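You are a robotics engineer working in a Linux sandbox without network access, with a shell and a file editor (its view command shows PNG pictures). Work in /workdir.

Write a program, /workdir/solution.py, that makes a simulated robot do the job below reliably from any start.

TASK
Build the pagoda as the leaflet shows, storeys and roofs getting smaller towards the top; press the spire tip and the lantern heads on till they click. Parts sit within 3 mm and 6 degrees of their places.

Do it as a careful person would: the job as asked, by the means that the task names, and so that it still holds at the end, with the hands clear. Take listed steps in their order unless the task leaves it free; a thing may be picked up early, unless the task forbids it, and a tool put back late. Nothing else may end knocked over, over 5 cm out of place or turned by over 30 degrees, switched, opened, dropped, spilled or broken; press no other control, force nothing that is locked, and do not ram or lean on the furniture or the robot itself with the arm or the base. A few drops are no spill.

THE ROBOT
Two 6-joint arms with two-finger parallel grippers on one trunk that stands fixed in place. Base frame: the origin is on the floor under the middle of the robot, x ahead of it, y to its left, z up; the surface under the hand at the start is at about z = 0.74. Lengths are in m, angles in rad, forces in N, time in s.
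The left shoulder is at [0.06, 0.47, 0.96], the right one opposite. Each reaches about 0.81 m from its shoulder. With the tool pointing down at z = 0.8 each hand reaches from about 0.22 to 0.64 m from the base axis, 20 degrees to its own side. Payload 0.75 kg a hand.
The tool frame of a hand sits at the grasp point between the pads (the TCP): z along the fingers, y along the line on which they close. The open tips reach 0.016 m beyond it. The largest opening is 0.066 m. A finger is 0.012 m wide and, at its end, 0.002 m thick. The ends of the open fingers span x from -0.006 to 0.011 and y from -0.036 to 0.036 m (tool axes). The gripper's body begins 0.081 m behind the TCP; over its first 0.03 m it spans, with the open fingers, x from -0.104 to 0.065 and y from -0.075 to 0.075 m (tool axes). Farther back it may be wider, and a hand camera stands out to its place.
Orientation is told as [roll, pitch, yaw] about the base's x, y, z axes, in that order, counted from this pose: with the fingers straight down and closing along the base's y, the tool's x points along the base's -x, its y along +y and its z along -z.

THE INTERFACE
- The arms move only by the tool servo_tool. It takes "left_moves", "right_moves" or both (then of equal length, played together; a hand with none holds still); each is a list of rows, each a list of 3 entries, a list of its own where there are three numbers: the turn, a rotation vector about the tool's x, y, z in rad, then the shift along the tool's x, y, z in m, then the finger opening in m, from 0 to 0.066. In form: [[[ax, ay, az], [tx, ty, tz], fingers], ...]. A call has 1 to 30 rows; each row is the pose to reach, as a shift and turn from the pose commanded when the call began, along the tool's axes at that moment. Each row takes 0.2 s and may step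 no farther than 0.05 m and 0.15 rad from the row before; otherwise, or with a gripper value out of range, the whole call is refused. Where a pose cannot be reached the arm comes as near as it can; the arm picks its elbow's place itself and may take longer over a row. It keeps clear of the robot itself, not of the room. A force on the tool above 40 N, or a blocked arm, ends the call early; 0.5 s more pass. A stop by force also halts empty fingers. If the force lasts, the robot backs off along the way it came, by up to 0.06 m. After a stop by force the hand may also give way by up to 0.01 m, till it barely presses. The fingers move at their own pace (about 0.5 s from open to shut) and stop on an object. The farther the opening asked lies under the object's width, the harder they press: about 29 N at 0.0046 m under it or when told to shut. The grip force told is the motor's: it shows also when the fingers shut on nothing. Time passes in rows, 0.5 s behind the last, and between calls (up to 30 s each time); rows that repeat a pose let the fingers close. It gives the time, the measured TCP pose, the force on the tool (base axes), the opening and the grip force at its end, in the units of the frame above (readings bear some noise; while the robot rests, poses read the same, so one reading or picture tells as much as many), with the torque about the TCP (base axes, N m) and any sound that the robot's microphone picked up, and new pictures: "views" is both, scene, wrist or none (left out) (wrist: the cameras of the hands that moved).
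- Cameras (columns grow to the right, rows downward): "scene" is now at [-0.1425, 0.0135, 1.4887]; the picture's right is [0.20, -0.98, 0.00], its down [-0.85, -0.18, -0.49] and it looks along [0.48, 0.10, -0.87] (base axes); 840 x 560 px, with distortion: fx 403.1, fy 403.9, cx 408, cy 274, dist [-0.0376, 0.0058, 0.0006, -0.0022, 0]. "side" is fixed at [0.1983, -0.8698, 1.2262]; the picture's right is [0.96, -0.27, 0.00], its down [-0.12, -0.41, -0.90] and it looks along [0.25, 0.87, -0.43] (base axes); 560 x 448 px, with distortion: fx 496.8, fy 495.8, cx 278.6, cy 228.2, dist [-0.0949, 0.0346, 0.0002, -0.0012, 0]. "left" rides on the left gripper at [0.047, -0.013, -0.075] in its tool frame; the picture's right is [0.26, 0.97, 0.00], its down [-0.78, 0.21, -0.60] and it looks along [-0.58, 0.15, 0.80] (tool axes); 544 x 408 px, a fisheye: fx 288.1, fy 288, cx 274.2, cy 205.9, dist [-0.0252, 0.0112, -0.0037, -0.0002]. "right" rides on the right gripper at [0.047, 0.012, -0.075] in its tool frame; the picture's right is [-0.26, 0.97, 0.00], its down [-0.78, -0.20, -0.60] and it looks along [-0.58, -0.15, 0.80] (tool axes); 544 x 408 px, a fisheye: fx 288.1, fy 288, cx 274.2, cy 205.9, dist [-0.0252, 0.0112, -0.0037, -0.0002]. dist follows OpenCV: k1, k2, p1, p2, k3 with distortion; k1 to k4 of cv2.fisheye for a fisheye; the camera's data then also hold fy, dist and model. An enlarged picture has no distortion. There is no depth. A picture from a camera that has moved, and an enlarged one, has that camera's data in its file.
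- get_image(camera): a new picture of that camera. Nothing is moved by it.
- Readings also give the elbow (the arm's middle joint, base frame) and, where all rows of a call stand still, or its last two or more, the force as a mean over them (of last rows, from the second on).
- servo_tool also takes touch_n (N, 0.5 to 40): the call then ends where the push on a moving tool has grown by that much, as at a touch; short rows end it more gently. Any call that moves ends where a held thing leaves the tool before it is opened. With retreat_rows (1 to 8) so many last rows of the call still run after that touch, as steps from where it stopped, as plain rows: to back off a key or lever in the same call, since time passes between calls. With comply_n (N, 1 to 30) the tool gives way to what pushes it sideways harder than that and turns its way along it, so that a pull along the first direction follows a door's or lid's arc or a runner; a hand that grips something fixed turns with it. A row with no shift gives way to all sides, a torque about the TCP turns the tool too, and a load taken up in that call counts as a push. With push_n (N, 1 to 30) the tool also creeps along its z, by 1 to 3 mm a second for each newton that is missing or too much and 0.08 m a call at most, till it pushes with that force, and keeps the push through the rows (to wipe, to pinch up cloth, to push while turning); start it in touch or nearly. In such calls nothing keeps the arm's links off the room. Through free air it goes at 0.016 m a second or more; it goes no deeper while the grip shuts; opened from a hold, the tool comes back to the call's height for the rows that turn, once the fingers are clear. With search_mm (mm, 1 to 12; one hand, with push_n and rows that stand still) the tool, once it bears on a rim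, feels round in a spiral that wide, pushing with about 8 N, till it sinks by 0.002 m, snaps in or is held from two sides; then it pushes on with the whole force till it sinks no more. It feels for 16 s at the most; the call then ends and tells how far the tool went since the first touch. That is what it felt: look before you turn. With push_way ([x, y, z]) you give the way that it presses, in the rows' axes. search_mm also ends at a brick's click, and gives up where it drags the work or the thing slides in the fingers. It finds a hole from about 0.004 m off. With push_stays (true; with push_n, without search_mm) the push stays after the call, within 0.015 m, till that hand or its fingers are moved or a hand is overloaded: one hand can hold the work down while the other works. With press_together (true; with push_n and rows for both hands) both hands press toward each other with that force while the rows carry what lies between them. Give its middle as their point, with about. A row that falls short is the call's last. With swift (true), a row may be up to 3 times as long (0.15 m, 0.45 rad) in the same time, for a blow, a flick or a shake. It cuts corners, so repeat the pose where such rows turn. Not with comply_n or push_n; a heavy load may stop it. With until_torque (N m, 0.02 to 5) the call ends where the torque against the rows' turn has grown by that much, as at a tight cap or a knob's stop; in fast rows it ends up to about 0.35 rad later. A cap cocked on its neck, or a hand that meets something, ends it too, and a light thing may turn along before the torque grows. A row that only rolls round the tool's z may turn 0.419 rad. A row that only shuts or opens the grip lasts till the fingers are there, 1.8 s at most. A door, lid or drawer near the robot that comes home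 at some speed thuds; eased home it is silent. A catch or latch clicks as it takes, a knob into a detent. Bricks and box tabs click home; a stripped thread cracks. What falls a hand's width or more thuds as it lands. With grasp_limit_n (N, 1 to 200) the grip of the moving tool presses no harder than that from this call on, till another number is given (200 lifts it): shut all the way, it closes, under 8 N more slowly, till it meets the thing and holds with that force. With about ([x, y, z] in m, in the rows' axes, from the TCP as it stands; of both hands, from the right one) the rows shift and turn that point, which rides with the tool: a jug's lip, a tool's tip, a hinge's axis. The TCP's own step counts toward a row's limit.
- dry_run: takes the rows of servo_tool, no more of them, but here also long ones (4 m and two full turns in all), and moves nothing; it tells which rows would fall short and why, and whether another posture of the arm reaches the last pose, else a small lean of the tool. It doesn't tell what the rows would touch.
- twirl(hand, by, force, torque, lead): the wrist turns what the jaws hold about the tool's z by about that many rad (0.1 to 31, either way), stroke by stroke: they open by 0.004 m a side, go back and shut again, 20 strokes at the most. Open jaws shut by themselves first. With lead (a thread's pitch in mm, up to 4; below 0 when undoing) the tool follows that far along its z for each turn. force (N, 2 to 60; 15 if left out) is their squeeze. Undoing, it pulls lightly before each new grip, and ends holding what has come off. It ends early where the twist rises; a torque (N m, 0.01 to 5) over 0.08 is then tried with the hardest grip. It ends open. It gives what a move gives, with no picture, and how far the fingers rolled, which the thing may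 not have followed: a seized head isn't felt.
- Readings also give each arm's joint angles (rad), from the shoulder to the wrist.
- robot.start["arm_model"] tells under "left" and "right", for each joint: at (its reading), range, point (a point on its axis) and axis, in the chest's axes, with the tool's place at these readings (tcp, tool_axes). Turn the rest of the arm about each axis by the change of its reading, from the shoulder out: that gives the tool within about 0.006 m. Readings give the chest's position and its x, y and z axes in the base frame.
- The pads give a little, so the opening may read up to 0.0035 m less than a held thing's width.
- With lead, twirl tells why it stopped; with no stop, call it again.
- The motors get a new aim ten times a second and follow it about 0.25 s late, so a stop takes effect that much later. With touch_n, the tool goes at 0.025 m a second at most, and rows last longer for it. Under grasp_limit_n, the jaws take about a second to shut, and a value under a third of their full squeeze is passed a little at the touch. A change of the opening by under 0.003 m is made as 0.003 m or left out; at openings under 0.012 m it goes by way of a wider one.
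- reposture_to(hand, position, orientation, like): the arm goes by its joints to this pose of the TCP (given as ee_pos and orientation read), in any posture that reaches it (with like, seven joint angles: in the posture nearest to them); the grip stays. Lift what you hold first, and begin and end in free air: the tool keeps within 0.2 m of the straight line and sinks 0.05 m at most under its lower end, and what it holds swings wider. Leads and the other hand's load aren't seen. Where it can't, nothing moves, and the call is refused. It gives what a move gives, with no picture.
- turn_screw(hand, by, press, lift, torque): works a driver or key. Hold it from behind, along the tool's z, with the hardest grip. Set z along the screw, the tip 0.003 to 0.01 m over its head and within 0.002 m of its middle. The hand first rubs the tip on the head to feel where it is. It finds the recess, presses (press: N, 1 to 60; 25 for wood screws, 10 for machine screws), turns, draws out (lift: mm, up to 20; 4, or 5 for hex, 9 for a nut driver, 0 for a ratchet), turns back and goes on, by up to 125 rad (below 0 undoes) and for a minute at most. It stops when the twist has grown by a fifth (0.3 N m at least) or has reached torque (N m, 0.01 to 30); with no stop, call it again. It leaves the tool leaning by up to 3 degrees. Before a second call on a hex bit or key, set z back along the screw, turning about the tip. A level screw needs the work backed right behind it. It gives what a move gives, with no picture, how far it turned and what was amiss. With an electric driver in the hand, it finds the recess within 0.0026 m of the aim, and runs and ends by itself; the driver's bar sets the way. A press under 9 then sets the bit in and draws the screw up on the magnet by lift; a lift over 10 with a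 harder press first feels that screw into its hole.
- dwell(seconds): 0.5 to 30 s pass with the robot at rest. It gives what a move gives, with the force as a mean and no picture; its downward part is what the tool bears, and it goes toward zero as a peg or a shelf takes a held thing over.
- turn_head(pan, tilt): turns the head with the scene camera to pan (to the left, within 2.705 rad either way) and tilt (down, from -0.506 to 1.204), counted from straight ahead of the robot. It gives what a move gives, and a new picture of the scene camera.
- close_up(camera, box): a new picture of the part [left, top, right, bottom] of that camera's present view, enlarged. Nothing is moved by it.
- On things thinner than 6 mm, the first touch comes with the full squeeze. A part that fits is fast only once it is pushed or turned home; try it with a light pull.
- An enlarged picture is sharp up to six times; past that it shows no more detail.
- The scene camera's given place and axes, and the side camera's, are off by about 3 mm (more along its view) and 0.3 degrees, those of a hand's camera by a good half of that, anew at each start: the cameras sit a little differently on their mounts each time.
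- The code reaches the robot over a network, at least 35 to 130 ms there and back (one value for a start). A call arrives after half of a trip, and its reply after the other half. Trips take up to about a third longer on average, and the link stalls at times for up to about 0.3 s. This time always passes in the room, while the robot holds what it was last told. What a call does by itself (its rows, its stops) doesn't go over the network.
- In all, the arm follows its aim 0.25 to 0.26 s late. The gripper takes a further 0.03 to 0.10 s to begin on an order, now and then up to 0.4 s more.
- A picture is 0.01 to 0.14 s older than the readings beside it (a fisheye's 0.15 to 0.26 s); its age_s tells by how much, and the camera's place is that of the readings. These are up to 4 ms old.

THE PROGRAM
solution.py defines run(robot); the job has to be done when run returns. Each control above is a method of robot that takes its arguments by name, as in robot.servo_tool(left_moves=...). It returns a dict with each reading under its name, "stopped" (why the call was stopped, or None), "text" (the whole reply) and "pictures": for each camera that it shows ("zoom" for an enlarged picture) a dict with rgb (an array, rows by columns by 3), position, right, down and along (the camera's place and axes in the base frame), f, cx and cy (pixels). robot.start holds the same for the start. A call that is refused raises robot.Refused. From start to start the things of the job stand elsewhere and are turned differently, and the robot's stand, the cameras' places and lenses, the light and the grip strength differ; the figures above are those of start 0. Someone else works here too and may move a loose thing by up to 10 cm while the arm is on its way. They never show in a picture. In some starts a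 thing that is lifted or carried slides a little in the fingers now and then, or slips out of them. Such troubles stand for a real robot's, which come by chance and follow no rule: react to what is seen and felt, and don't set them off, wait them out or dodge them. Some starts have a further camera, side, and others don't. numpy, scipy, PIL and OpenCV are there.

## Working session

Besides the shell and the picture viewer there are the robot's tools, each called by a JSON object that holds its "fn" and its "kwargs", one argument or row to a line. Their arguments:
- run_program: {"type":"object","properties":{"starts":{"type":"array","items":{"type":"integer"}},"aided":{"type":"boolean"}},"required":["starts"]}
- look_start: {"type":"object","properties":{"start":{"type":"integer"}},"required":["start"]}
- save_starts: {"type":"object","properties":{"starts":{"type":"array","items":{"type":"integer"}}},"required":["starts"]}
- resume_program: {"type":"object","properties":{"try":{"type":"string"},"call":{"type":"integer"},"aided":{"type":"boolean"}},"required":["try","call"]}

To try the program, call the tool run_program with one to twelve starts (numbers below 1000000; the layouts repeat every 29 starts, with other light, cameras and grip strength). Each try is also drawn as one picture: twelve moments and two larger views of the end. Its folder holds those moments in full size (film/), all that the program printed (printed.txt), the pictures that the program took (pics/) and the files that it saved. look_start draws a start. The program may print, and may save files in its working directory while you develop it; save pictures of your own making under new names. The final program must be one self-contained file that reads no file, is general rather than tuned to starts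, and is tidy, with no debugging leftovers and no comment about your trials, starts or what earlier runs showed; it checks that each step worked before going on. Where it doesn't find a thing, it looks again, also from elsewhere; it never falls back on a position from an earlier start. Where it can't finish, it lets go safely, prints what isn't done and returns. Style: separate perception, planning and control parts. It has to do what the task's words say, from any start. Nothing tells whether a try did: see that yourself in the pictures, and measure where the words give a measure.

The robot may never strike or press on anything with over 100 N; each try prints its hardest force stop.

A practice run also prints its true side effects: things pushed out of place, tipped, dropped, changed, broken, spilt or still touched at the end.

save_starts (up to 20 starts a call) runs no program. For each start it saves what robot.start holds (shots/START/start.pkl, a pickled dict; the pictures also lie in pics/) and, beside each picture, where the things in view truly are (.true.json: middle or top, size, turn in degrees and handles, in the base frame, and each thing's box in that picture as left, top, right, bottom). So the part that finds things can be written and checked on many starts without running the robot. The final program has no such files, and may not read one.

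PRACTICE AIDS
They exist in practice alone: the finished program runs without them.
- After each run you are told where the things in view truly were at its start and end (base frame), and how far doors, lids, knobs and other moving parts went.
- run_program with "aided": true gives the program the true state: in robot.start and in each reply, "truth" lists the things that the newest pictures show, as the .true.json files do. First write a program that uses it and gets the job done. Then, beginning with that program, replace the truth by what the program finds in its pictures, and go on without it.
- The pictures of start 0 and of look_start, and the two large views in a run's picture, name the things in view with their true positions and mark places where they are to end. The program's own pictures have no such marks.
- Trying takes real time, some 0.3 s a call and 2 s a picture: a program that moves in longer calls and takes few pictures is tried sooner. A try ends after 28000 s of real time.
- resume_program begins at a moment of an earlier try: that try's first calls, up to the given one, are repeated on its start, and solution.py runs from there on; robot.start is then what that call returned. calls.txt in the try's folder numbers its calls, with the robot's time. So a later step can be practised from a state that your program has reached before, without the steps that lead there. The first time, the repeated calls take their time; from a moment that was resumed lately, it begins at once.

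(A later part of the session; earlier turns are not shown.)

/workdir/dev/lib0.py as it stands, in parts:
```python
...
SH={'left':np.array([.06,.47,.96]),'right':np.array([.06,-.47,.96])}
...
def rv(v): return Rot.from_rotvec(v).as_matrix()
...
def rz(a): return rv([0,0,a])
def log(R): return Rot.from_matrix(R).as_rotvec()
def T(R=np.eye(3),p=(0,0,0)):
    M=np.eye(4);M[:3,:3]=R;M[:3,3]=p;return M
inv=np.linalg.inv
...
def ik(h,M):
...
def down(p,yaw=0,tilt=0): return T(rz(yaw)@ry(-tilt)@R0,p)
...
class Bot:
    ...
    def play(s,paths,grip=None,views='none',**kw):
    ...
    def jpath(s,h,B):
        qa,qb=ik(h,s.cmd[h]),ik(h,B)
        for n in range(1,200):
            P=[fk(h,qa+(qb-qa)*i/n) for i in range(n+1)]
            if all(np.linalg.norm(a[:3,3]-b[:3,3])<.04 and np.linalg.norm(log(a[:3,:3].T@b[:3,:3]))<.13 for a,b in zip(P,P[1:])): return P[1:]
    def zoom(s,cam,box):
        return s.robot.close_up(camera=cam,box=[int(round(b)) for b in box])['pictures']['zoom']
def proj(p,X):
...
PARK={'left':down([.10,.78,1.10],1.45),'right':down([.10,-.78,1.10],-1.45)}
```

```bash
cd /workdir; python3 - <<'E'
import json,numpy as np
p=json.load(open('runs/005_start15/pics/006_zoom.json'))
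def bp(u,v,z):
    d=np.array(p['along'])+(u-p['cx'])/p['f']*np.array(p['right'])+(v-p['cy'])/p['f']*np.array(p['down'])
    o=np.array(p['position']);return (o+d*(z-o[2])/d[2]).round(3)
print('tip',bp(380,361,.755),'post',bp(406,416,.764),bp(289,443,.764),'head',bp(525,450,.752),'ring',bp(241,341,.754))
E
cat > dev/e3.py <<'E'
def run(robot):
    b=Bot(robot); rec=[]
    b.play({h:b.jpath(h,PARK[h]) for h in SH})
    def look(h,name,c,views,size):
        c=np.array(c); az=np.arctan2(*(c-SH[h])[1::-1])
        for yaw,tilt,hgt,back in views:
            M=down(c+[0,0,hgt],az+yaw,tilt)
            M[:3,3]-=M[:3,2]*back
            if ik(h,M) is None: print('skip',name,yaw,tilt); continue
            r=b.play({h:b.jpath(h,M)},views='wrist')
            if 'reach' in r['text']: print(r['text']); return
            p=r['pictures'][h]; u,v=proj(p,c)[0]
            s=size/np.linalg.norm(c-p['position'])*288+15
            s=max(s,45)
            u=np.clip(u,s,544-s);v=np.clip(v,s*.75,408-s*.75)
            z=b.zoom(h,[u-s,v-s*.75,u+s,v+s*.75])
            rec.append((name,c,r,z))
    V=[(0,0.0,0.045,0.0),(0,0.62,0.03,0.04),(0.7,0.5,0.035,0.04),(-0.7,0.5,0.035,0.04)]
    b.play({'right':b.jpath('right',down([.42,-.15,.92],.7))})
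    look('right','storey',[.294,-.112,.752],V,.045)
    b.play({'right':b.jpath('right',down([.42,-.15,.9],.7))})
    look('right','head',HEAD,V,.02)
    look('right','ring',[.506,-.101,.746],[(0,0.1,0.045,0.0)]+V[1:3],.02)
    b.play({'right':b.jpath('right',down([.42,-.1,.9],.7))})
    look('right','post',POST,[(y,t,hh+.02,k) for y,t,hh,k in V],.025)
    look('right','tip',TIP,[(y,t,hh+.03,k) for y,t,hh,k in V],.02)
    look('right','spire',[.48,-.022,.777],[(y,t,hh+.04,k) for y,t,hh,k in V],.04)
    b.play({'right':b.jpath('right',down([.42,-.1,.9],.7))})
    b.play({'right':b.jpath('right',PARK['right'])})
    b.play({'left':b.jpath('left',down([.36,.6,.95],0))})
    look('left','roof4',[.34,.66,.762],V,.07)
    look('left','roof5',[.443,.747,.759],V,.06)
    look('left','roof1',[.559,.52,.762],V,.08)
    b.play({'left':b.jpath('left',down([.36,.3,.95],-.5))})
    look('left','base',[.448,.328,.775],V,.05)
    look('left','stairs',[.338,.155,.761],V+[(1.2,.5,.04,.04)],.03)
    pickle.dump(rec,open('rec.pkl','wb'))
E
```

```text
tip [0.407 0.008 0.755] post [ 0.368 -0.019  0.764] [0.312 0.04  0.764] head [ 0.39  -0.095  0.752] ring [0.377 0.096 0.754]
```

```bash
cd /workdir; (cat dev/lib0.py; echo "TIP=[.407,.008,.755];POST=[.368,-.019,.764];HEAD=[.39,-.095,.752]"; cat dev/e3.py) > solution.py
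```

```text
(no output)
```

{"fn": "run_program", "kwargs": {
  "starts": [15]
}}

```text
start 15: the program ran to its end; ended at 111 s after 69 calls; force stops 2, the hardest at 49 N; side effects: none; picture: runs/007_start15/film.png
truly, at the start (base frame, m): pagoda base middle [0.448, 0.328, 0.76], turned -86.0 degrees; stone stairs middle [0.338, 0.155, 0.761], turned -91.0 degrees; first storey middle [0.555, -0.018, 0.758], turned -91.0 degrees; first roof middle [0.559, 0.52, 0.762], turned -88.0 degrees; second storey middle [0.476, 0.132, 0.758], turned 59.0 degrees; second roof middle [0.369, 0.541, 0.762], turned 1.0 degrees; third storey middle [0.294, -0.112, 0.752], turned -103.0 degrees; third roof middle [0.691, 0.653, 0.756], turned -88.0 degrees; fourth storey middle [0.569, 0.135, 0.758], turned -114.0 degrees; fourth roof middle [0.34, 0.66, 0.762], turned -88.0 degrees; fifth storey middle [0.581, 0.074, 0.758], turned -179.0 degrees; fifth roof middle [0.443, 0.747, 0.759], turned 96.0 degrees; spire middle [0.48, -0.022, 0.777], turned -91.0 degrees; spire ring middle [0.408, 0.154, 0.752], turned -91.0 degrees; spire ring middle [0.375, 0.097, 0.752], turned -8.0 degrees; spire ring middle [0.506, -0.101, 0.746], turned -102.0 degrees
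truly, at the end (base frame, m): pagoda base middle [0.448, 0.328, 0.76], turned -86.0 degrees; stone stairs middle [0.338, 0.155, 0.761], turned -91.0 degrees; first storey middle [0.555, -0.018, 0.758], turned -91.0 degrees; first roof middle [0.559, 0.52, 0.762], turned -88.0 degrees; second storey middle [0.476, 0.132, 0.758], turned 59.0 degrees; second roof middle [0.369, 0.541, 0.762], turned 1.0 degrees; third storey middle [0.294, -0.112, 0.752], turned -103.0 degrees; third roof middle [0.691, 0.653, 0.756], turned -88.0 degrees; fourth storey middle [0.569, 0.135, 0.758], turned -114.0 degrees; fourth roof middle [0.388, 0.656, 0.762], turned -88.0 degrees; fifth storey middle [0.581, 0.074, 0.758], turned -179.0 degrees; fifth roof middle [0.443, 0.747, 0.759], turned 96.0 degrees; spire middle [0.48, -0.022, 0.777], turned -91.0 degrees; spire ring middle [0.408, 0.154, 0.752], turned -91.0 degrees; spire ring middle [0.375, 0.097, 0.752], turned -8.0 degrees; spire ring middle [0.506, -0.101, 0.746], turned -102.0 degrees
93, 1.2649]
left joints allow a turn about the tool's z of: [6.109, 0.0]
chest position: [-0.0002, 0.0, 0.96]
chest axes: [[1.0, 0.0, 0.0], [0.0, 1.0, 0.0], [0.0, 0.0, 1.0]]
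head pan, tilt: [0.332, 0.853]
stopped stopped in row 10 (left hand): the force on the tool passed its limit at 43 N (the readings are from after the stop); the commanded pose is now the measured one
stopped stopped in row 3 (left hand): the force on the tool passed its limit at 49 N (the readings are from after the stop); the commanded pose is now the measured one
time: 107.1
left_ee_pos: [0.3359, 0.2507, 0.8272]
left_orientation: [1.1, -0.93, -1.368]
left_ft_force: [2.8, -1.8, 1.3]
left_moment: [0.11, -0.1, 0.02]
left_grip_width: 0.066
left_grip_force: 0.1
left_joint angles: [1.129, 0.565, 0.0, 2.602, -2.204, 1.311, 2.576]
left_elbow: [0.15, 0.2791, 1.1809]
left hand out of reach, approached as far as the arm can: row 18 (row 18: the arm would meet the robot's body; short by 0.005 m and 0.017 rad)
right_ee_pos: [0.1012, -0.7822, 1.0881]
right_orientation: [0.018, 0.036, -1.447]
right_ft_force: [0.0, -0.6, -0.8]
right_moment: [0.02, 0.04, -0.01]
right_grip_width: 0.066
right_grip_force: 0.0
right_joint angles: [-1.45, -0.12, 0.0, 1.614, 0.017, 1.682, -0.002]
right_elbow: [0.063, -0.493, 1.2649]
left joints allow a turn about the tool's z of: [5.585, -0.349]
chest position: [-0.0002, 0.0, 0.96]
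chest axes: [[1.0, 0.0, 0.0], [0.0, 1.0, 0.0], [0.0, 0.0, 1.0]]
head pan, tilt: [0.332, 0.853]
stops so far: 2, the hardest at 49 N
time: 110.7
left_ee_pos: [0.3574, 0.1704, 0.8527]
left_orientation: [1.499, -0.733, -1.471]
left_ft_force: [-1.2, 4.8, 3.7]
left_moment: [-0.09, -0.06, -0.08]
left_grip_width: 0.066
left_grip_force: 0.0
left_joint angles: [1.264, 0.702, 0.0, 2.15, -1.801, 1.447, 2.021]
left_elbow: [0.132, 0.242, 1.151]
left hand out of reach, approached as far as the arm can: row 15 (row 15: the arm would meet the robot's body; short by 0.013 m and 0.07 rad)
right_ee_pos: [0.1012, -0.7822, 1.0881]
right_orientation: [0.018, 0.036, -1.447]
right_ft_force: [-0.4, 1.2, -0.3]
right_moment: [0.01, 0.03, 0.02]
right_grip_width: 0.066
right_grip_force: 0.1
right_joint angles: [-1.45, -0.12, 0.0, 1.614, 0.017, 1.682, -0.002]
right_elbow: [0.063, -0.493, 1.2649]
left joints allow a turn about the tool's z of: [5.061, -1.047]
chest position: [-0.0002, 0.0, 0.96]
chest axes: [[1.0, 0.0, 0.0], [0.0, 1.0, 0.0], [0.0, 0.0, 1.0]]
head pan, tilt: [0.332, 0.853]
stops so far: 2, the hardest at 49 N
```

```bash
cd /workdir; python3 - <<'E'
import pickle,cv2,numpy as np
rec=pickle.load(open('runs/007_start15/rec.pkl','rb'))
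print([(i,n,z['rgb'].shape,z['f']) for i,(n,c,r,z) in enumerate(rec)])
ims=[cv2.resize(z['rgb'],(480,360)) for n,c,r,z in rec]
while len(ims)%16: ims.append(ims[0]*0)
for j in range(0,len(ims),16):
    cv2.imwrite(f'pics/m{j//16}.png',np.vstack([np.hstack(ims[j+k:j+k+4]) for k in (0,4,8,12)])[:,:,::-1])
E
```

```text
[(0, 'storey', (544, 544, 3), 582.0), (1, 'storey', (544, 544, 3), 565.9), (2, 'storey', (544, 544, 3), 599.3), (3, 'storey', (544, 544, 3), 595.4), (4, 'head', (544, 544, 3), 1260.3), (5, 'head', (544, 544, 3), 1226.4), (6, 'head', (544, 544, 3), 1280.7), (7, 'head', (544, 544, 3), 1280.7), (8, 'ring', (544, 544, 3), 1218.9), (9, 'ring', (544, 544, 3), 1245.7), (10, 'ring', (544, 544, 3), 1282.1), (11, 'post', (544, 544, 3), 1144.8), (12, 'post', (544, 544, 3), 1064.8), (13, 'post', (544, 544, 3), 1104.3), (14, 'post', (544, 544, 3), 1100.3), (15, 'tip', (544, 544, 3), 1403.3), (16, 'tip', (544, 544, 3), 1291.8), (17, 'tip', (544, 544, 3), 1355.2), (18, 'tip', (544, 544, 3), 1349.1), (19, 'spire', (544, 544, 3), 717.8), (20, 'spire', (544, 544, 3), 784.7), (21, 'spire', (544, 544, 3), 788.8), (22, 'roof4', (544, 544, 3), 322.8), (23, 'roof1', (544, 544, 3), 636.6), (24, 'roof1', (544, 544, 3), 533.8), (25, 'roof1', (544, 544, 3), 616.4), (26, 'roof1', (544, 544, 3), 395.6), (27, 'base', (544, 544, 3), 746.7)]
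```

View /workdir/pics/m0.png

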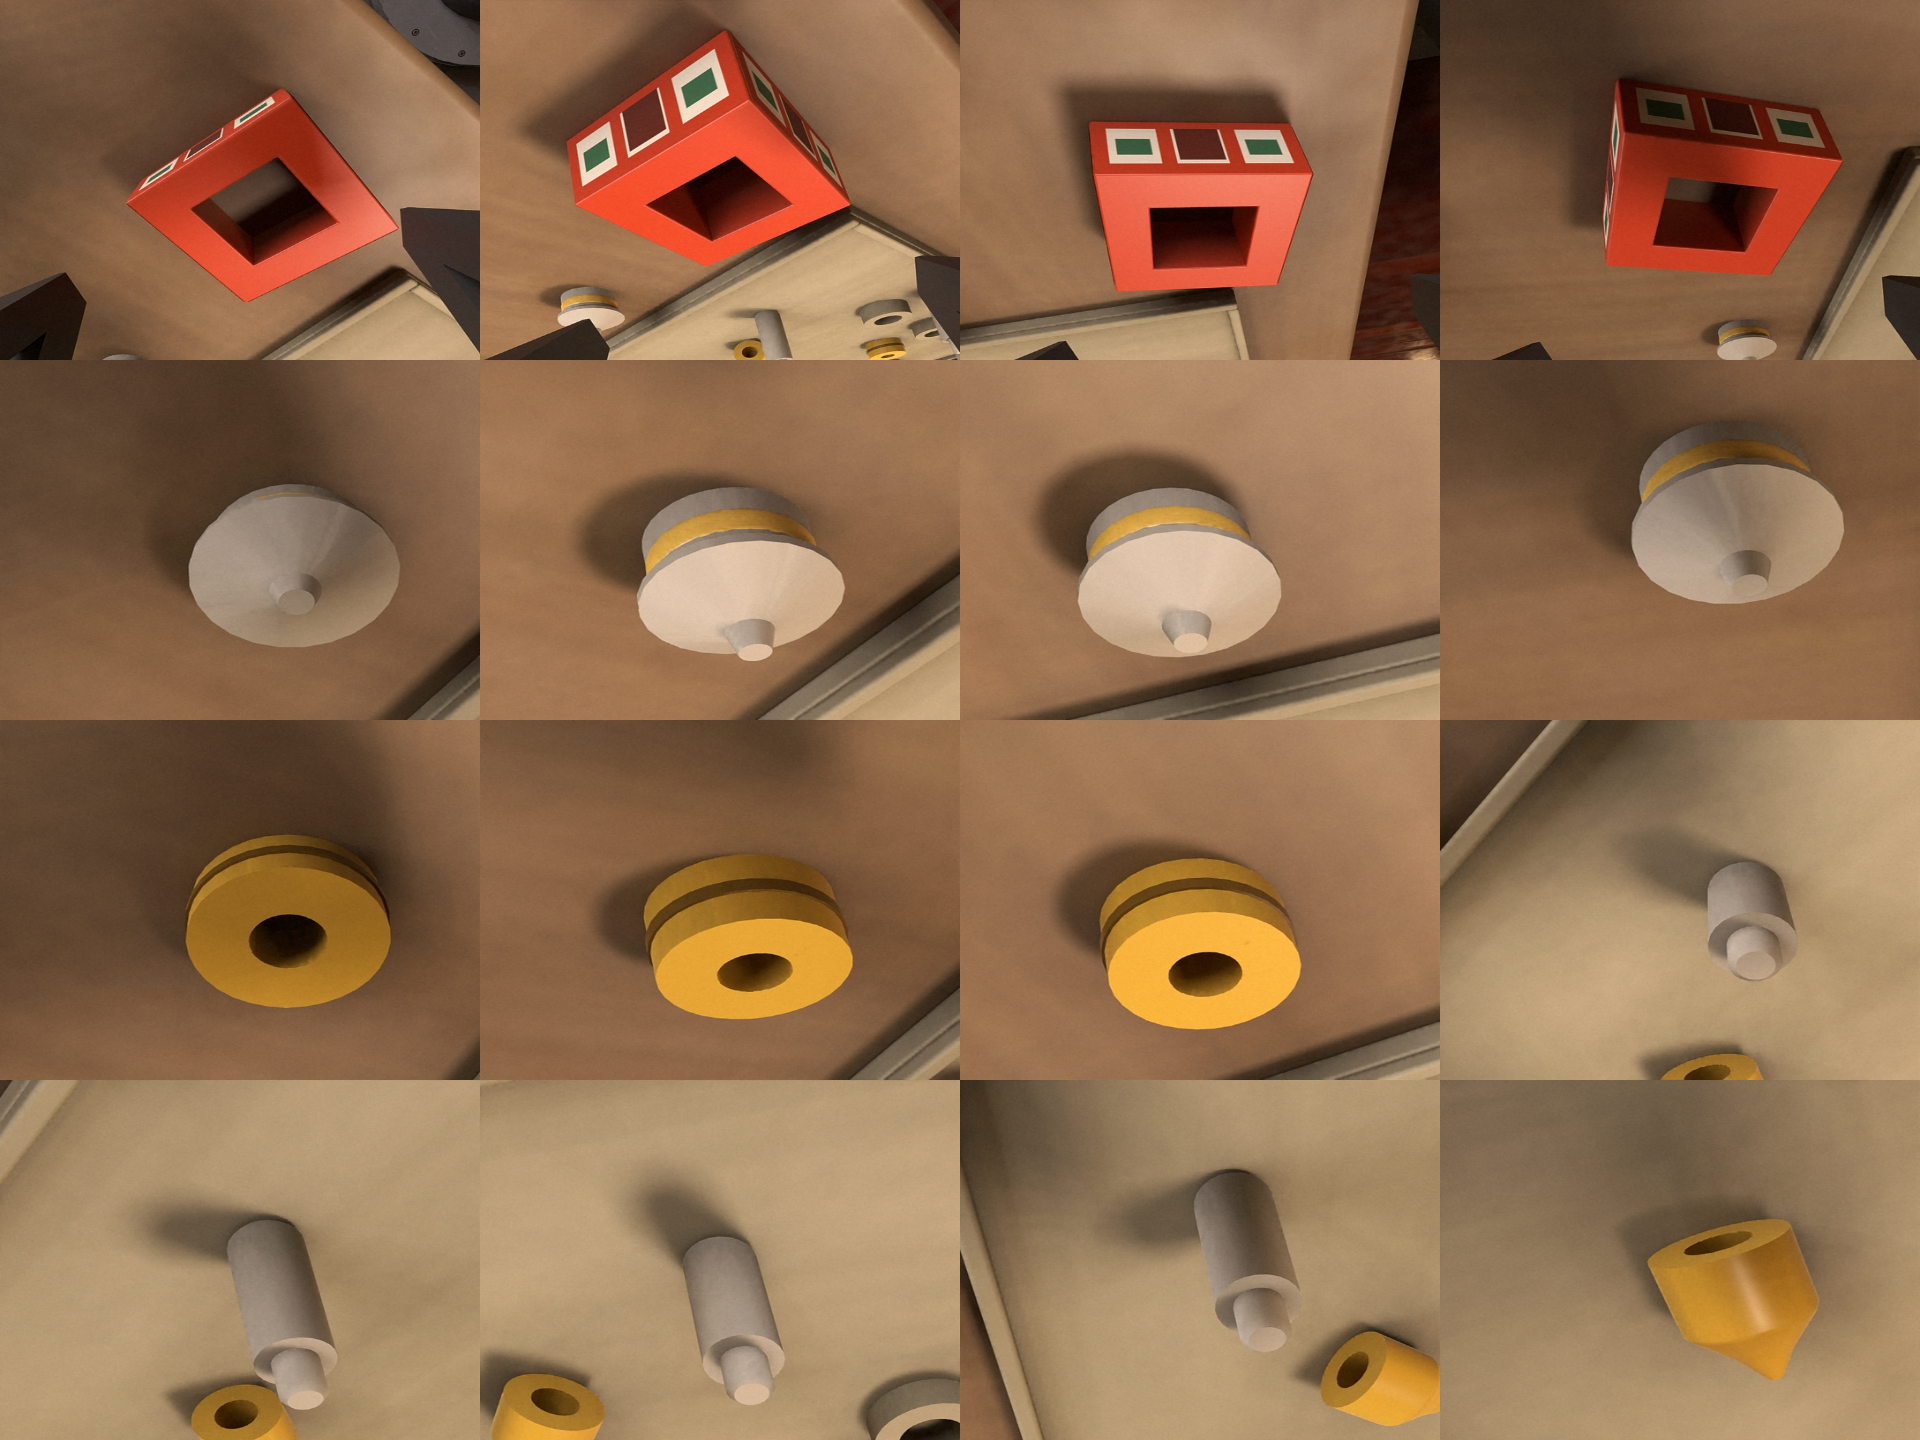

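View /workdir/pics/m1.png

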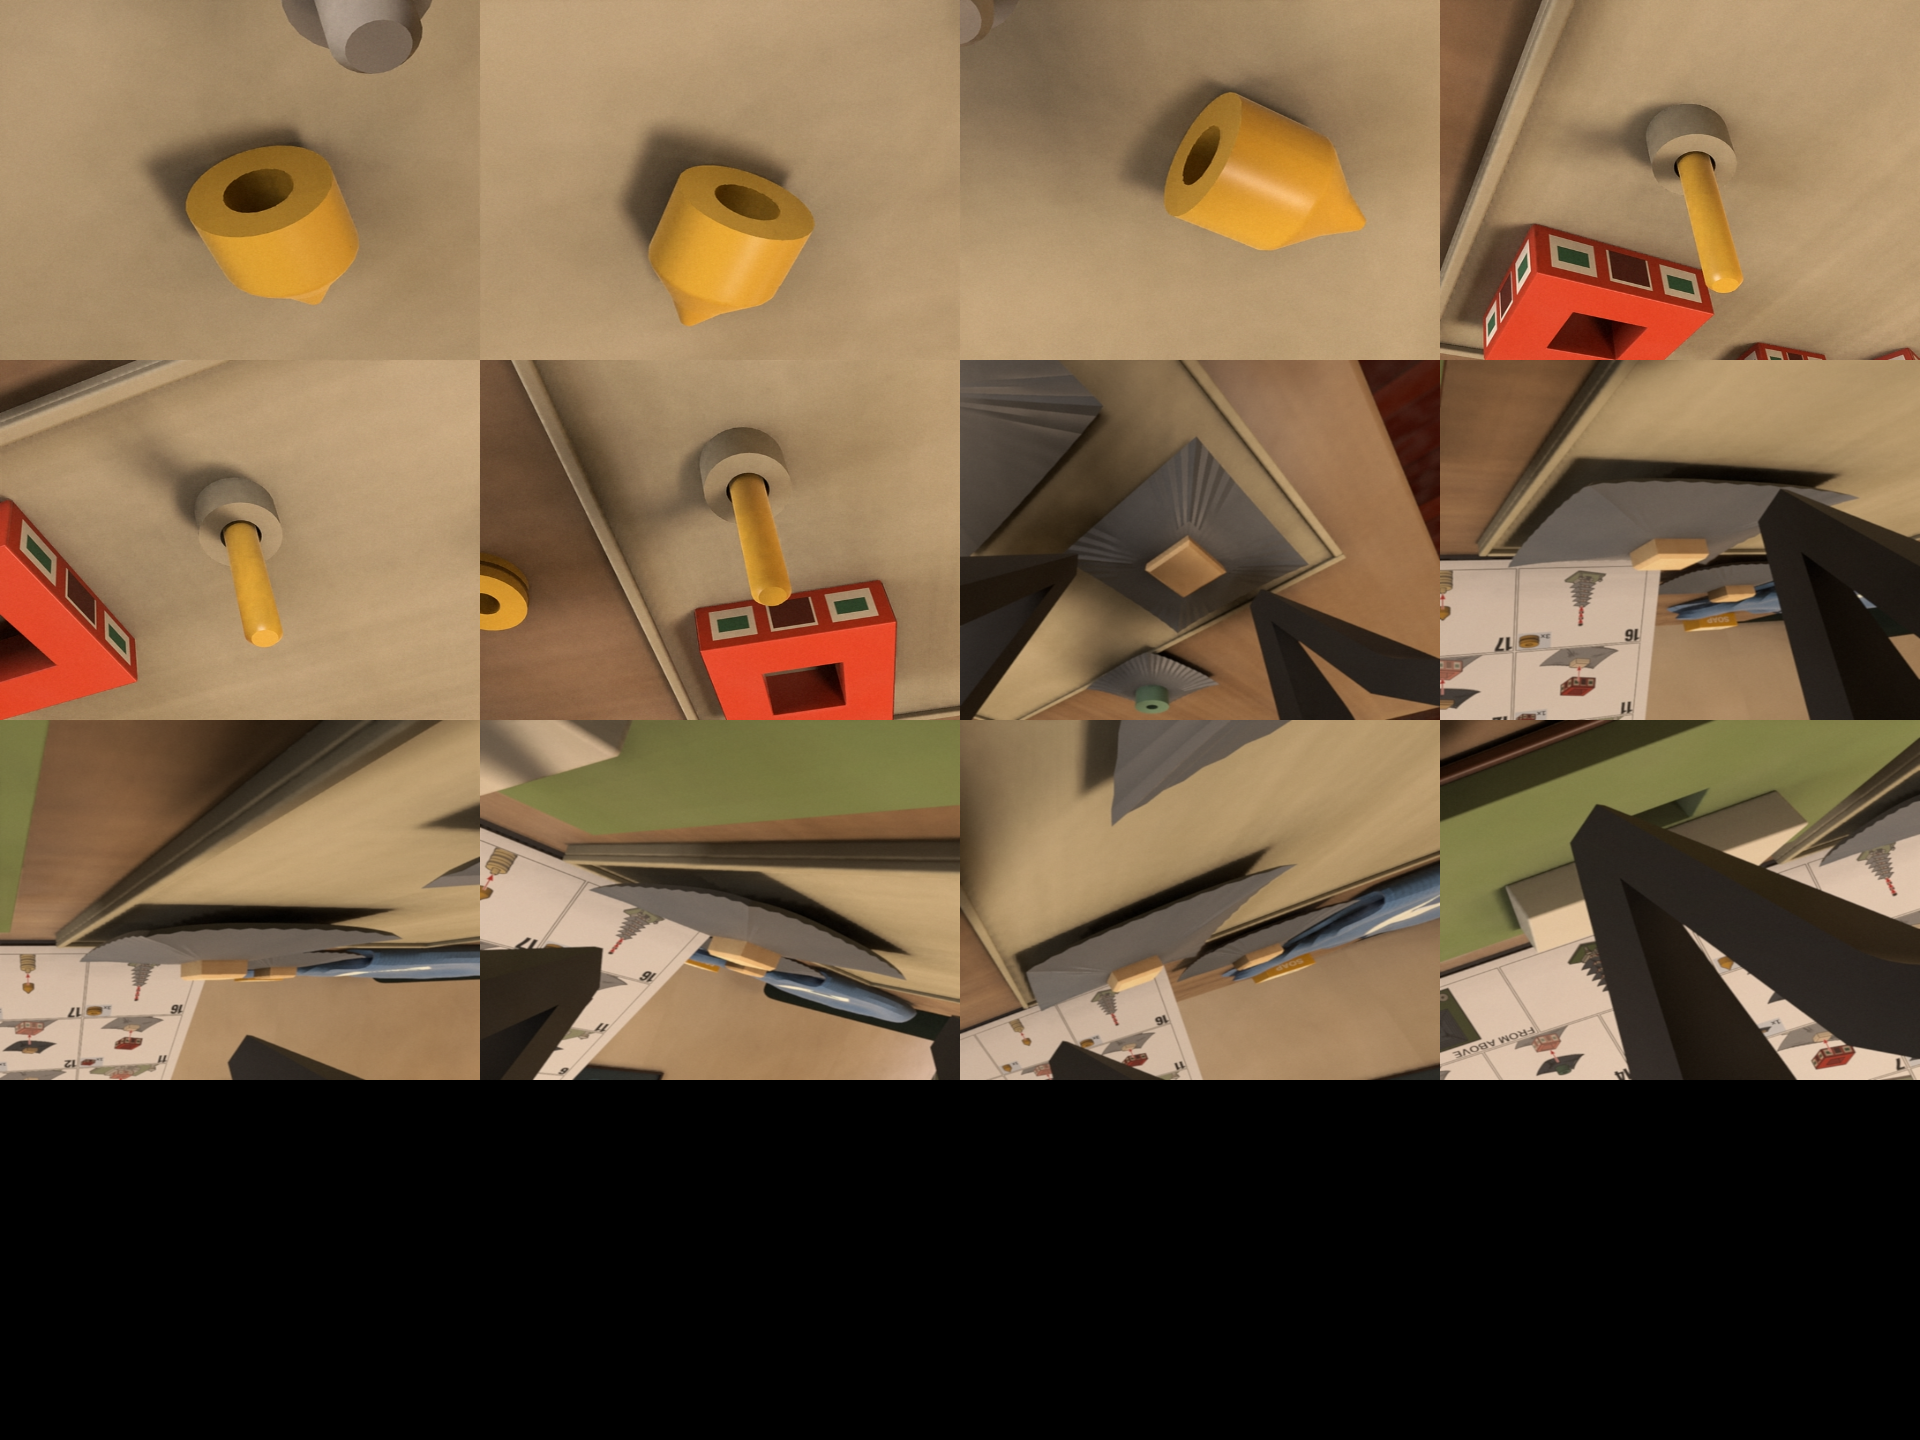

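```bash
cd /workdir; cat > dev/vis.py <<'E'
from lib0 import *
def move(M,P): return P@M[:3,:3].T+M[:3,3]
def twist(x): return T(rv(x[3:]),x[:3])
def untwist(M): return np.r_[M[:3,3],log(M[:3,:3])]
class View:
    def __init__(s,p):
        s.rgb=p['rgb']; s.f=p['f']; s.fy=p.get('fy',p['f']); s.cx=p['cx']; s.cy=p['cy']
        s.dist=p.get('dist'); s.fish=p.get('model')=='fisheye'
        U,_,V=np.linalg.svd(np.stack([p['right'],p['down'],p['along']],1))
        s.pose=T(U@V,p['position'])
        s.img=cv2.GaussianBlur(np.sqrt(s.rgb.astype(np.float32)+10),(0,0),0.7)
    def px(s,X):
        x,y,z=X[...,0],X[...,1],np.maximum(X[...,2],1e-4)
        k=s.dist
        if s.fish:
            r=np.hypot(x,y)+1e-12;t=np.arctan2(r,z);t2=t*t
            g=t*(1+t2*(k[0]+t2*(k[1]+t2*(k[2]+t2*k[3]))))/r
            a,b=x*g,y*g
        else:
            a,b=x/z,y/z
            if k is not None:
                r2=a*a+b*b;g=1+r2*(k[0]+r2*(k[1]+r2*k[4]))
                a,b=a*g+2*k[2]*a*b+k[3]*(r2+2*a*a),b*g+k[2]*(r2+2*b*b)+2*k[3]*a*b
        return np.stack([s.cx+s.f*a,s.cy+s.fy*b],-1)
    def project(s,X): return s.px(move(inv(s.pose),np.atleast_2d(X)))
class Shape:
    def __init__(s): s.P=[];s.D=[];s.limbs=[];s.solids=[]
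    def line(s,a,b,n=8):
        a,b=np.array(a,float),np.array(b,float)
        t=((np.arange(n)+.5)/n*.9+.05)[:,None]
        s.P.append(a+t*(b-a)); s.D.append(np.tile((b-a)/np.linalg.norm(b-a),(n,1)))
    def loop(s,pts,n=8):
        for a,b in zip(pts,np.roll(pts,-1,0)): s.line(a,b,n)
    def circle(s,r,z,c=(0,0),n=36):
        t=np.arange(n)*2*np.pi/n
        s.P.append(np.stack([c[0]+r*np.cos(t),c[1]+r*np.sin(t),z+0*t],1)); s.D.append(np.stack([-np.sin(t),np.cos(t),0*t],1))
    def solid(s,pts):
        from scipy.spatial import ConvexHull
        s.solids.append(np.unique(ConvexHull(pts).equations.round(7),axis=0))
    def lathe(s,prof,rings=None,c=(0,0),n=36,nl=6):
        t=np.arange(24)*2*np.pi/24
        for i,(r,z) in enumerate(prof):
            if rings is None or i in rings: s.circle(r,z,c,max(12,int(n*r/prof_max(prof))) if False else (n if r>0.0035 else n//2))
        for (r0,z0),(r1,z1) in zip(prof,prof[1:]):
            if z1>z0+1e-6:
                s.limbs.append((r0,z0,r1,z1,c[0],c[1],nl))
                k=(r1-r0)/(z1-z0); g=np.hypot(1,k)
                E=np.stack([np.cos(t),np.sin(t),-k+0*t,-(r0-k*z0)*.99-c[0]*np.cos(t)-c[1]*np.sin(t)],1)/g
                s.solids.append(np.vstack([E,[0,0,1,-z1],[0,0,-1,z0]]))
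    def sample(s,eye):
        P,D=list(s.P),list(s.D); ok=[np.ones(len(p),bool) for p in P]
        for r0,z0,r1,z1,cx,cy,n in s.limbs:
            k=(r1-r0)/(z1-z0); e=eye-[cx,cy,0]
            c=(r0+k*(e[2]-z0))/np.hypot(e[0],e[1])
            t=((np.arange(n)+.5)/n)[:,None]
            for sg in (-1,1):
                a=np.arctan2(e[1],e[0])+sg*np.arccos(np.clip(c,-1,1))
                A=np.array([cx+r0*np.cos(a),cy+r0*np.sin(a),z0]);B=np.array([cx+r1*np.cos(a),cy+r1*np.sin(a),z1])
                P.append(A+t*(B-A));D.append(np.tile((B-A)/np.linalg.norm(B-A),(n,1)));ok.append(np.full(n,abs(c)<1))
        return np.vstack(P),np.vstack(D),np.concatenate(ok)
    def hides(s,eye,P,eps=1e-4):
        hid=np.zeros(len(P),bool)
        for E in s.solids:
            a=E[:,:3]@eye+E[:,3]+eps; b=P@E[:,:3].T+E[:,3]+eps
            with np.errstate(divide='ignore',invalid='ignore'): t=a/(a-b)
            lo=np.where((a>0)&(b<=0),t,np.where((a>0)&(b>0),2,0)).max(1)
            hi=np.where((a<=0)&(b>0),t,1).min(1)
            hid|=lo<hi
        return hid
def rect(w,l,z,c=(0,0)): return np.array([[c[0]+a*w/2,c[1]+b*l/2,z] for a,b in ((-1,-1),(1,-1),(1,1),(-1,1))])
def edges(view,shape,M,others=()):
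    """visible samples: model points, pixels, normals, index"""
    C=inv(view.pose)@M; eye=inv(C)[:3,3]
    P,D,ok=shape.sample(eye)
    ok&=~shape.hides(eye,P)
    for sh,N in others:
        K=inv(N)@M
        ok&=~sh.hides(move(K,eye),move(K,P),-0.001)
    X=move(C,P); uv=view.px(X); t=view.px(move(C,P+D*1e-4))-uv
    L=np.linalg.norm(t,axis=1); t/=L[:,None]+1e-12
    h,w=view.img.shape[:2]
    ok&=(X[:,2]>.01)&(uv[:,0]>4)&(uv[:,0]<w-5)&(uv[:,1]>4)&(uv[:,1]<h-5)&(L>0.15e-4*view.f/X[:,2].clip(.01))
    i=np.flatnonzero(ok)
    return P[i],uv[i],np.stack([-t[i,1],t[i,0]],1),i
def profiles(view,uv,n,R,step=.5,along=(-2,-1,0,1,2)):
    s=np.arange(-R-1,R+1+step/2,step)
    t=np.stack([n[:,1],-n[:,0]],1); acc=0
    for a in along:
        q=(uv[:,None]+s[None,:,None]*n[:,None]+a*t[:,None]).astype(np.float32)
        acc=acc+cv2.remap(view.img,q[...,0],q[...,1],cv2.INTER_LINEAR,borderMode=cv2.BORDER_REPLICATE)
    acc/=len(along); k=int(round(1/step))
    return s[k:-k],np.linalg.norm(acc[:,2*k:]-acc[:,:-2*k],axis=2)/2
def peaks(view,uv,n,R,K=4):
    s,g=profiles(view,uv,n,R)
    a,b,c=g[:,:-2],g[:,1:-1],g[:,2:]
    w=np.where((b>a)&(b>=c),b,0)
    off=s[1:-1]+.25*(a-c)/np.minimum(a-2*b+c,-1e-6)
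    j=np.argsort(-w,1)[:,:K]
    return np.take_along_axis(off,j,1),np.take_along_axis(w,j,1)
def jac(view,C,P,n):
    X=move(C,P);uv=view.px(X)
    G=np.stack([((view.px(X+C[:3,k]*1e-5)-uv)*n).sum(1)/1e-5 for k in range(3)],1)
    return np.hstack([G,np.cross(P,G)]),uv
def assoc(off,w,r,sig,g0=0.25):
    d=off-r[:,None]; e=w*w/(w*w+g0*g0)*np.exp(-d*d/(2*sig*sig))
    tot=e.sum(1)
    return (e*d).sum(1)/(tot+1e-9),tot/(tot+.15)
def shift_search(view,uv,n,R):
    st=max(1,R/20); g=np.arange(-R,R+.1,st)
    gx=cv2.Sobel(view.img,-1,1,0)/8;gy=cv2.Sobel(view.img,-1,0,1)/8
    if st>1: gx=cv2.GaussianBlur(gx,(0,0),st*.5)*st**.5;gy=cv2.GaussianBlur(gy,(0,0),st*.5)*st**.5
    S=np.stack(np.meshgrid(g,g),-1).reshape(-1,2)
    q=(S[:,None]+uv[None]).astype(np.float32)
    a=cv2.remap(gx,q[...,0],q[...,1],cv2.INTER_LINEAR);b=cv2.remap(gy,q[...,0],q[...,1],cv2.INTER_LINEAR)
    nn=n.astype(np.float32)
    gn=((a*nn[:,0,None]+b*nn[:,1,None])**2).sum(2);gt=((a*nn[:,1,None]-b*nn[:,0,None])**2).sum(2)
    sc=((gn-gt)/(gn+gt+.15**2)).mean(1)
    return S[sc.argmax()],sc.max()
def fit(view,shape,M0,sd,others=(),search=0,sigs=(4,2.5,1.5,1,.7),start=None):
    M=(M0 if start is None else start).copy(); W0=np.diag(1/np.array(sd)**2); V=inv(view.pose)
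    if search:
        P,uv,n,_=edges(view,shape,M,others)
        s,_=shift_search(view,uv,n,search)
        J,_=jac(view,V@M,P,n)
        M=M@twist(np.linalg.solve(J.T@J/50+W0,J.T@(n@s)/50))
    for sig in sigs:
        P,uv,n,idx=edges(view,shape,M,others)
        if len(P)<10: return M,None,0
        off,w=peaks(view,uv,n,np.ceil(2.5*sig+1))
        for it in range(4):
            J,now=jac(view,V@M,P,n)
            d,k=assoc(off,w,((now-uv)*n).sum(1),sig)
            kk=k/(sig*sig*4)
            H=J.T@(J*kk[:,None])
            M=M@twist(np.linalg.solve(H+W0,J.T@(kk*d)-W0@untwist(inv(M0)@M)))
    return M,H,k.mean()
def draw(view,items,others=(),scale=1):
    im=cv2.resize(view.rgb,None,fx=scale,fy=scale,interpolation=cv2.INTER_CUBIC)
    for shape,M in items:
        P,uv,n,_=edges(view,shape,M,others)
        for p in (uv+.5)*scale-.5: cv2.circle(im,tuple(int(x*16) for x in p),16,(0,255,255),-1,cv2.LINE_AA,4)
    return im
def bundle(obs,build,par,free,sigs=(3,2,1.5,1,1,.7,.7),sd=(.01,.01,.01,.1,.1,.1),psd=2.):
    """obs: list of [view,M,others]; refines the dims in par (mm)"""
    par=dict(par); p0=dict(par); nf=len(free)
    for sig in sigs:
      for rep in range(2):
        sh=build(par); shd=[build({**par,k:par[k]+.02}) for k in free]
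        A=np.eye(nf)/psd**2; b=np.array([p0[k]-par[k] for k in free])/psd**2; keep=[];res=[]
        for o in obs:
            view,M,oth=o; P,uv,n,idx=edges(view,sh,M,oth); C=inv(view.pose)@M; eye=inv(C)[:3,3]
            off,w=peaks(view,uv,n,np.ceil(2.5*sig+1)); d,k=assoc(off,w,np.zeros(len(P)),sig)
            J,_=jac(view,C,P,n)
            Q=np.stack([((view.px(move(C,x.sample(eye)[0][idx]))-uv)*n).sum(1)/.02 for x in shd],1)
            H=inv(J.T@(J*k[:,None])+np.diag(1/np.array(sd)**2)); B=J.T@(Q*k[:,None]); g=J.T@(k*d)
            A+=Q.T@(Q*k[:,None])-B.T@H@B; b+=Q.T@(k*d)-B.T@H@g; keep.append((H,B,g)); res.append((k.mean(),np.sqrt((k*d*d).sum()/k.sum())))
        x=np.linalg.solve(A,b)
        for kk,v in zip(free,x): par[kk]+=v
        for o,(H,B,g) in zip(obs,keep): o[1]=o[1]@twist(H@(g-B@x))
    print({k:f'{par[k]:.2f}~{s*.5:.2f}' for k,s in zip(free,np.sqrt(np.diag(inv(A))))},np.mean(res,0).round(2))
    return par
E
python3 - <<'E'
import json,numpy as np,sys
sys.path.insert(0,'dev')
from vis import *
p=json.load(open('runs/005_start15/pics/007_zoom.json'))
B=inv(T(rz(np.radians(-86)),[.448,.328,.74]))
def bp(u,v,z):
    u-=840;v=(v-560)*564/560
    d=np.array(p['along'])+(u-p['cx'])/p['f']*np.array(p['right'])+(v-p['cy'])/p['f']*np.array(p['down'])
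    o=np.array(p['position']);return (move(B,o+d*(z+.74-o[2])/d[2])*1e3).round(1)
for n,z,pts in [('green',.014,[(1169,645),(1553,769),(1385,1099),(966,944)]),('green low',.004,[(967,960),(1384,1114)]),('brown',.004,[(962,962),(1556,786)]),('plat',.03,[(1240,681),(1437,744),(1356,892),(1149,823)]),('platlow',.014,[(1149,847),(1352,917)]),('peg',.04,[(1281,741),(1335,759),(1312,788),(1260,771)]),('peglow',.03,[(1253,790),(1311,809)]),('holes',.014,[(1040,924),(1023,924),(1057,924),(1349,1037)]),('rec',.014,[(1209,876),(1287,903),(1263,947),(1181,917)])]:
    print(n,[bp(u,v,z).tolist() for u,v in pts])
E
```

```text
green [[-79.1, 87.3, 14.0], [85.6, 88.4, 14.0], [86.9, -86.9, 14.0], [-79.2, -87.3, 14.0]]
green low [[-79.6, -87.0, 4.0], [86.9, -86.2, 4.0]]
brown [[-80.9, -88.6, 4.0], [87.6, 89.6, 4.0]]
plat [[-38.2, 66.0, 30.0], [44.3, 67.0, 30.0], [45.1, -15.7, 30.0], [-38.0, -17.2, 30.0]]
platlow [[-39.0, -15.4, 14.0], [44.1, -14.7, 14.0]]
peg [[-7.0, 34.0, 40.0], [15.2, 34.1, 40.0], [13.3, 16.6, 40.0], [-7.8, 16.3, 40.0]]
peglow [[-9.8, 14.8, 30.0], [13.9, 15.2, 30.0]]
holes [[-59.0, -67.1, 14.0], [-64.7, -69.8, 14.0], [-53.3, -64.4, 14.0], [64.8, -67.0, 14.0]]
rec [[-12.3, -19.0, 14.0], [19.5, -18.7, 14.0], [20.1, -42.0, 14.0], [-13.3, -41.7, 14.0]]
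```

```bash
cd /workdir; cat > dev/shapes.py <<'E'
from vis import *
def mm(p): return {k:v*1e-3 for k,v in p.items()}
BASE=dict(gx=166,gy=176,gz=14,bz=4,px=82,py=82,pc=25,pz=30,kx=23,ky=23,cx=20,cy=20,cz=38,kz=40,hx=62,hy=-67,hr=6.3,rx=33,r0=-42,r1=-17,rz=4)
def peg(s,p,z0,z1,z2,c=(0,0)):
    a,b,t=rect(p['kx'],p['ky'],z0,c),rect(p['kx'],p['ky'],z1,c),rect(p['cx'],p['cy'],z2,c)
    s.loop(a,6);s.loop(b,6);s.loop(t,6)
    for x,y in zip(a,b): s.line(x,y,3)
    s.solid(np.vstack([a,b,t]))
def box(s,w,l,z0,z1,c=(0,0),n=10,bottom=True):
    a,b=rect(w,l,z0,c),rect(w,l,z1,c)
    if bottom: s.loop(a,n)
    s.loop(b,n)
    for x,y in zip(a,b): s.line(x,y,3)
    s.solid(np.vstack([a,b]))
def base(p):
    p=mm(p);s=Shape()
    box(s,p['gx'],p['gy'],p['bz'],p['gz'],n=16)
    s.loop(rect(.17,.18,p['bz']),12); s.solid(np.vstack([rect(.17,.18,0),rect(.17,.18,p['bz'])]))
    box(s,p['px'],p['py'],p['gz'],p['pz'],(0,p['pc']),12)
    peg(s,p,p['pz'],p['cz'],p['kz'],(0,p['pc']))
    for sg in (-1,1): s.circle(p['hr'],p['gz'],(sg*p['hx'],p['hy']),16)
    s.loop(rect(p['rx'],p['r1']-p['r0'],p['gz'],(0,(p['r1']+p['r0'])/2)),6)
    return s
E
cat > dev/a1.py <<'E'
from shapes import *
np.set_printoptions(precision=2,suppress=True,linewidth=170)
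sh=base(BASE);obs=[];meta=[]
for run in ('006_start2','006_start10'):
    rec=pickle.load(open(f'../runs/{run}/rec.pkl','rb'))
    t=[t for t in rec[0][2]['truth'] if t['name']=='pagoda base'][0]
    B=T(rz(np.radians(t['yaw'])),t['centre'][:2]+[.74])
    v=View(rec[1][2]); M,H,q=fit(v,sh,B,[.005,.005,.005,.02,.02,.02],search=20); print(q,untwist(inv(B)@M)*1e3)
    obs.append([v,M,()]); meta.append((run,None,B))
    for tag,C,r in rec[2:]:
        v=View(r['pictures']['left'])
        M,H,q=fit(v,sh,B,[.005,.005,.005,.08,.08,.08],search=30,sigs=(8,6,4,2.5,1.5,1,.7))
        if q>.4: obs.append([v,M,()]); meta.append((run,r,B))
        print(round(q,2),end=' ')
par=bundle(obs,base,BASE,[k for k in BASE if k not in('kz','rz','gx')])
pickle.dump([(m[0],m[1] and {k:v for k,v in m[1].items() if k!='pictures'},m[2],o[0].pose,o[1]) for m,o in zip(meta,obs)],open('a1.pkl','wb'))
sh=base(par)
cv2.imwrite('../pics/m.png',np.vstack([np.hstack([draw(obs[i][0],[(sh,obs[i][1])]) for i in r]) for r in ((1,2,3),(9,14,20))])[:,:,::-1])
E
cd dev; time python3 a1.py
```

```text
0.5570457286357434 [ 1.41  2.22 -0.02  9.2   2.29 -9.49]
0.71 0.46 0.61 0.61 0.6 0.74 0.68 0.74 0.6 0.73 0.72 0.64 0.61 0.67 0.55 0.63 0.37 0.69 0.5 0.72 0.74 0.66 0.59 0.6 0.67 0.59 0.6 0.6 0.6 0.61 0.6 0.62 0.61 0.61 0.61 0.6 0.61 0.62 0.61 0.61 0.61 0.6 0.59 0.59 0.6 0.59 0.59 0.6 0.6 0.61 0.61 0.61 0.61 0.61 0.61 0.62 0.5404198630474697 [-5.04 -1.6  -0.17  3.1   2.4   7.  ]
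0.76 0.63 0.7 0.7 0.69 0.73 0.67 0.75 0.66 0.76 0.75 0.71 0.68 0.71 0.68 0.66 0.5 0.78 0.64 0.77 0.78 0.76 0.68 0.64 0.73 0.65 0.65 0.65 0.66 0.66 0.67 0.67 0.67 0.66 0.65 0.65 0.67 0.64 0.64 0.65 0.63 0.62 0.65 0.65 0.64 0.64 0.65 0.64 0.64 0.64 0.66 0.65 0.65 0.66 0.67 0.66 {'gy': '175.73~0.03', 'gz': '18.00~0.04', 'bz': '8.35~0.06', 'px': '83.95~0.03', 'py': '83.74~0.03', 'pc': '25.05~0.02', 'pz': '33.90~0.03', 'kx': '23.81~0.02', 'ky': '23.54~0.03', 'cx': '23.45~0.02', 'cy': '23.74~0.02', 'cz': '39.58~0.04', 'hx': '62.01~0.02', 'hy': '-67.87~0.02', 'hr': '6.18~0.01', 'rx': '32.84~0.02', 'r0': '-42.88~0.02', 'r1': '-17.86~0.02'} [0.71 0.38]
real	0m13.266s
user	0m12.766s
sys	0m1.005s
```

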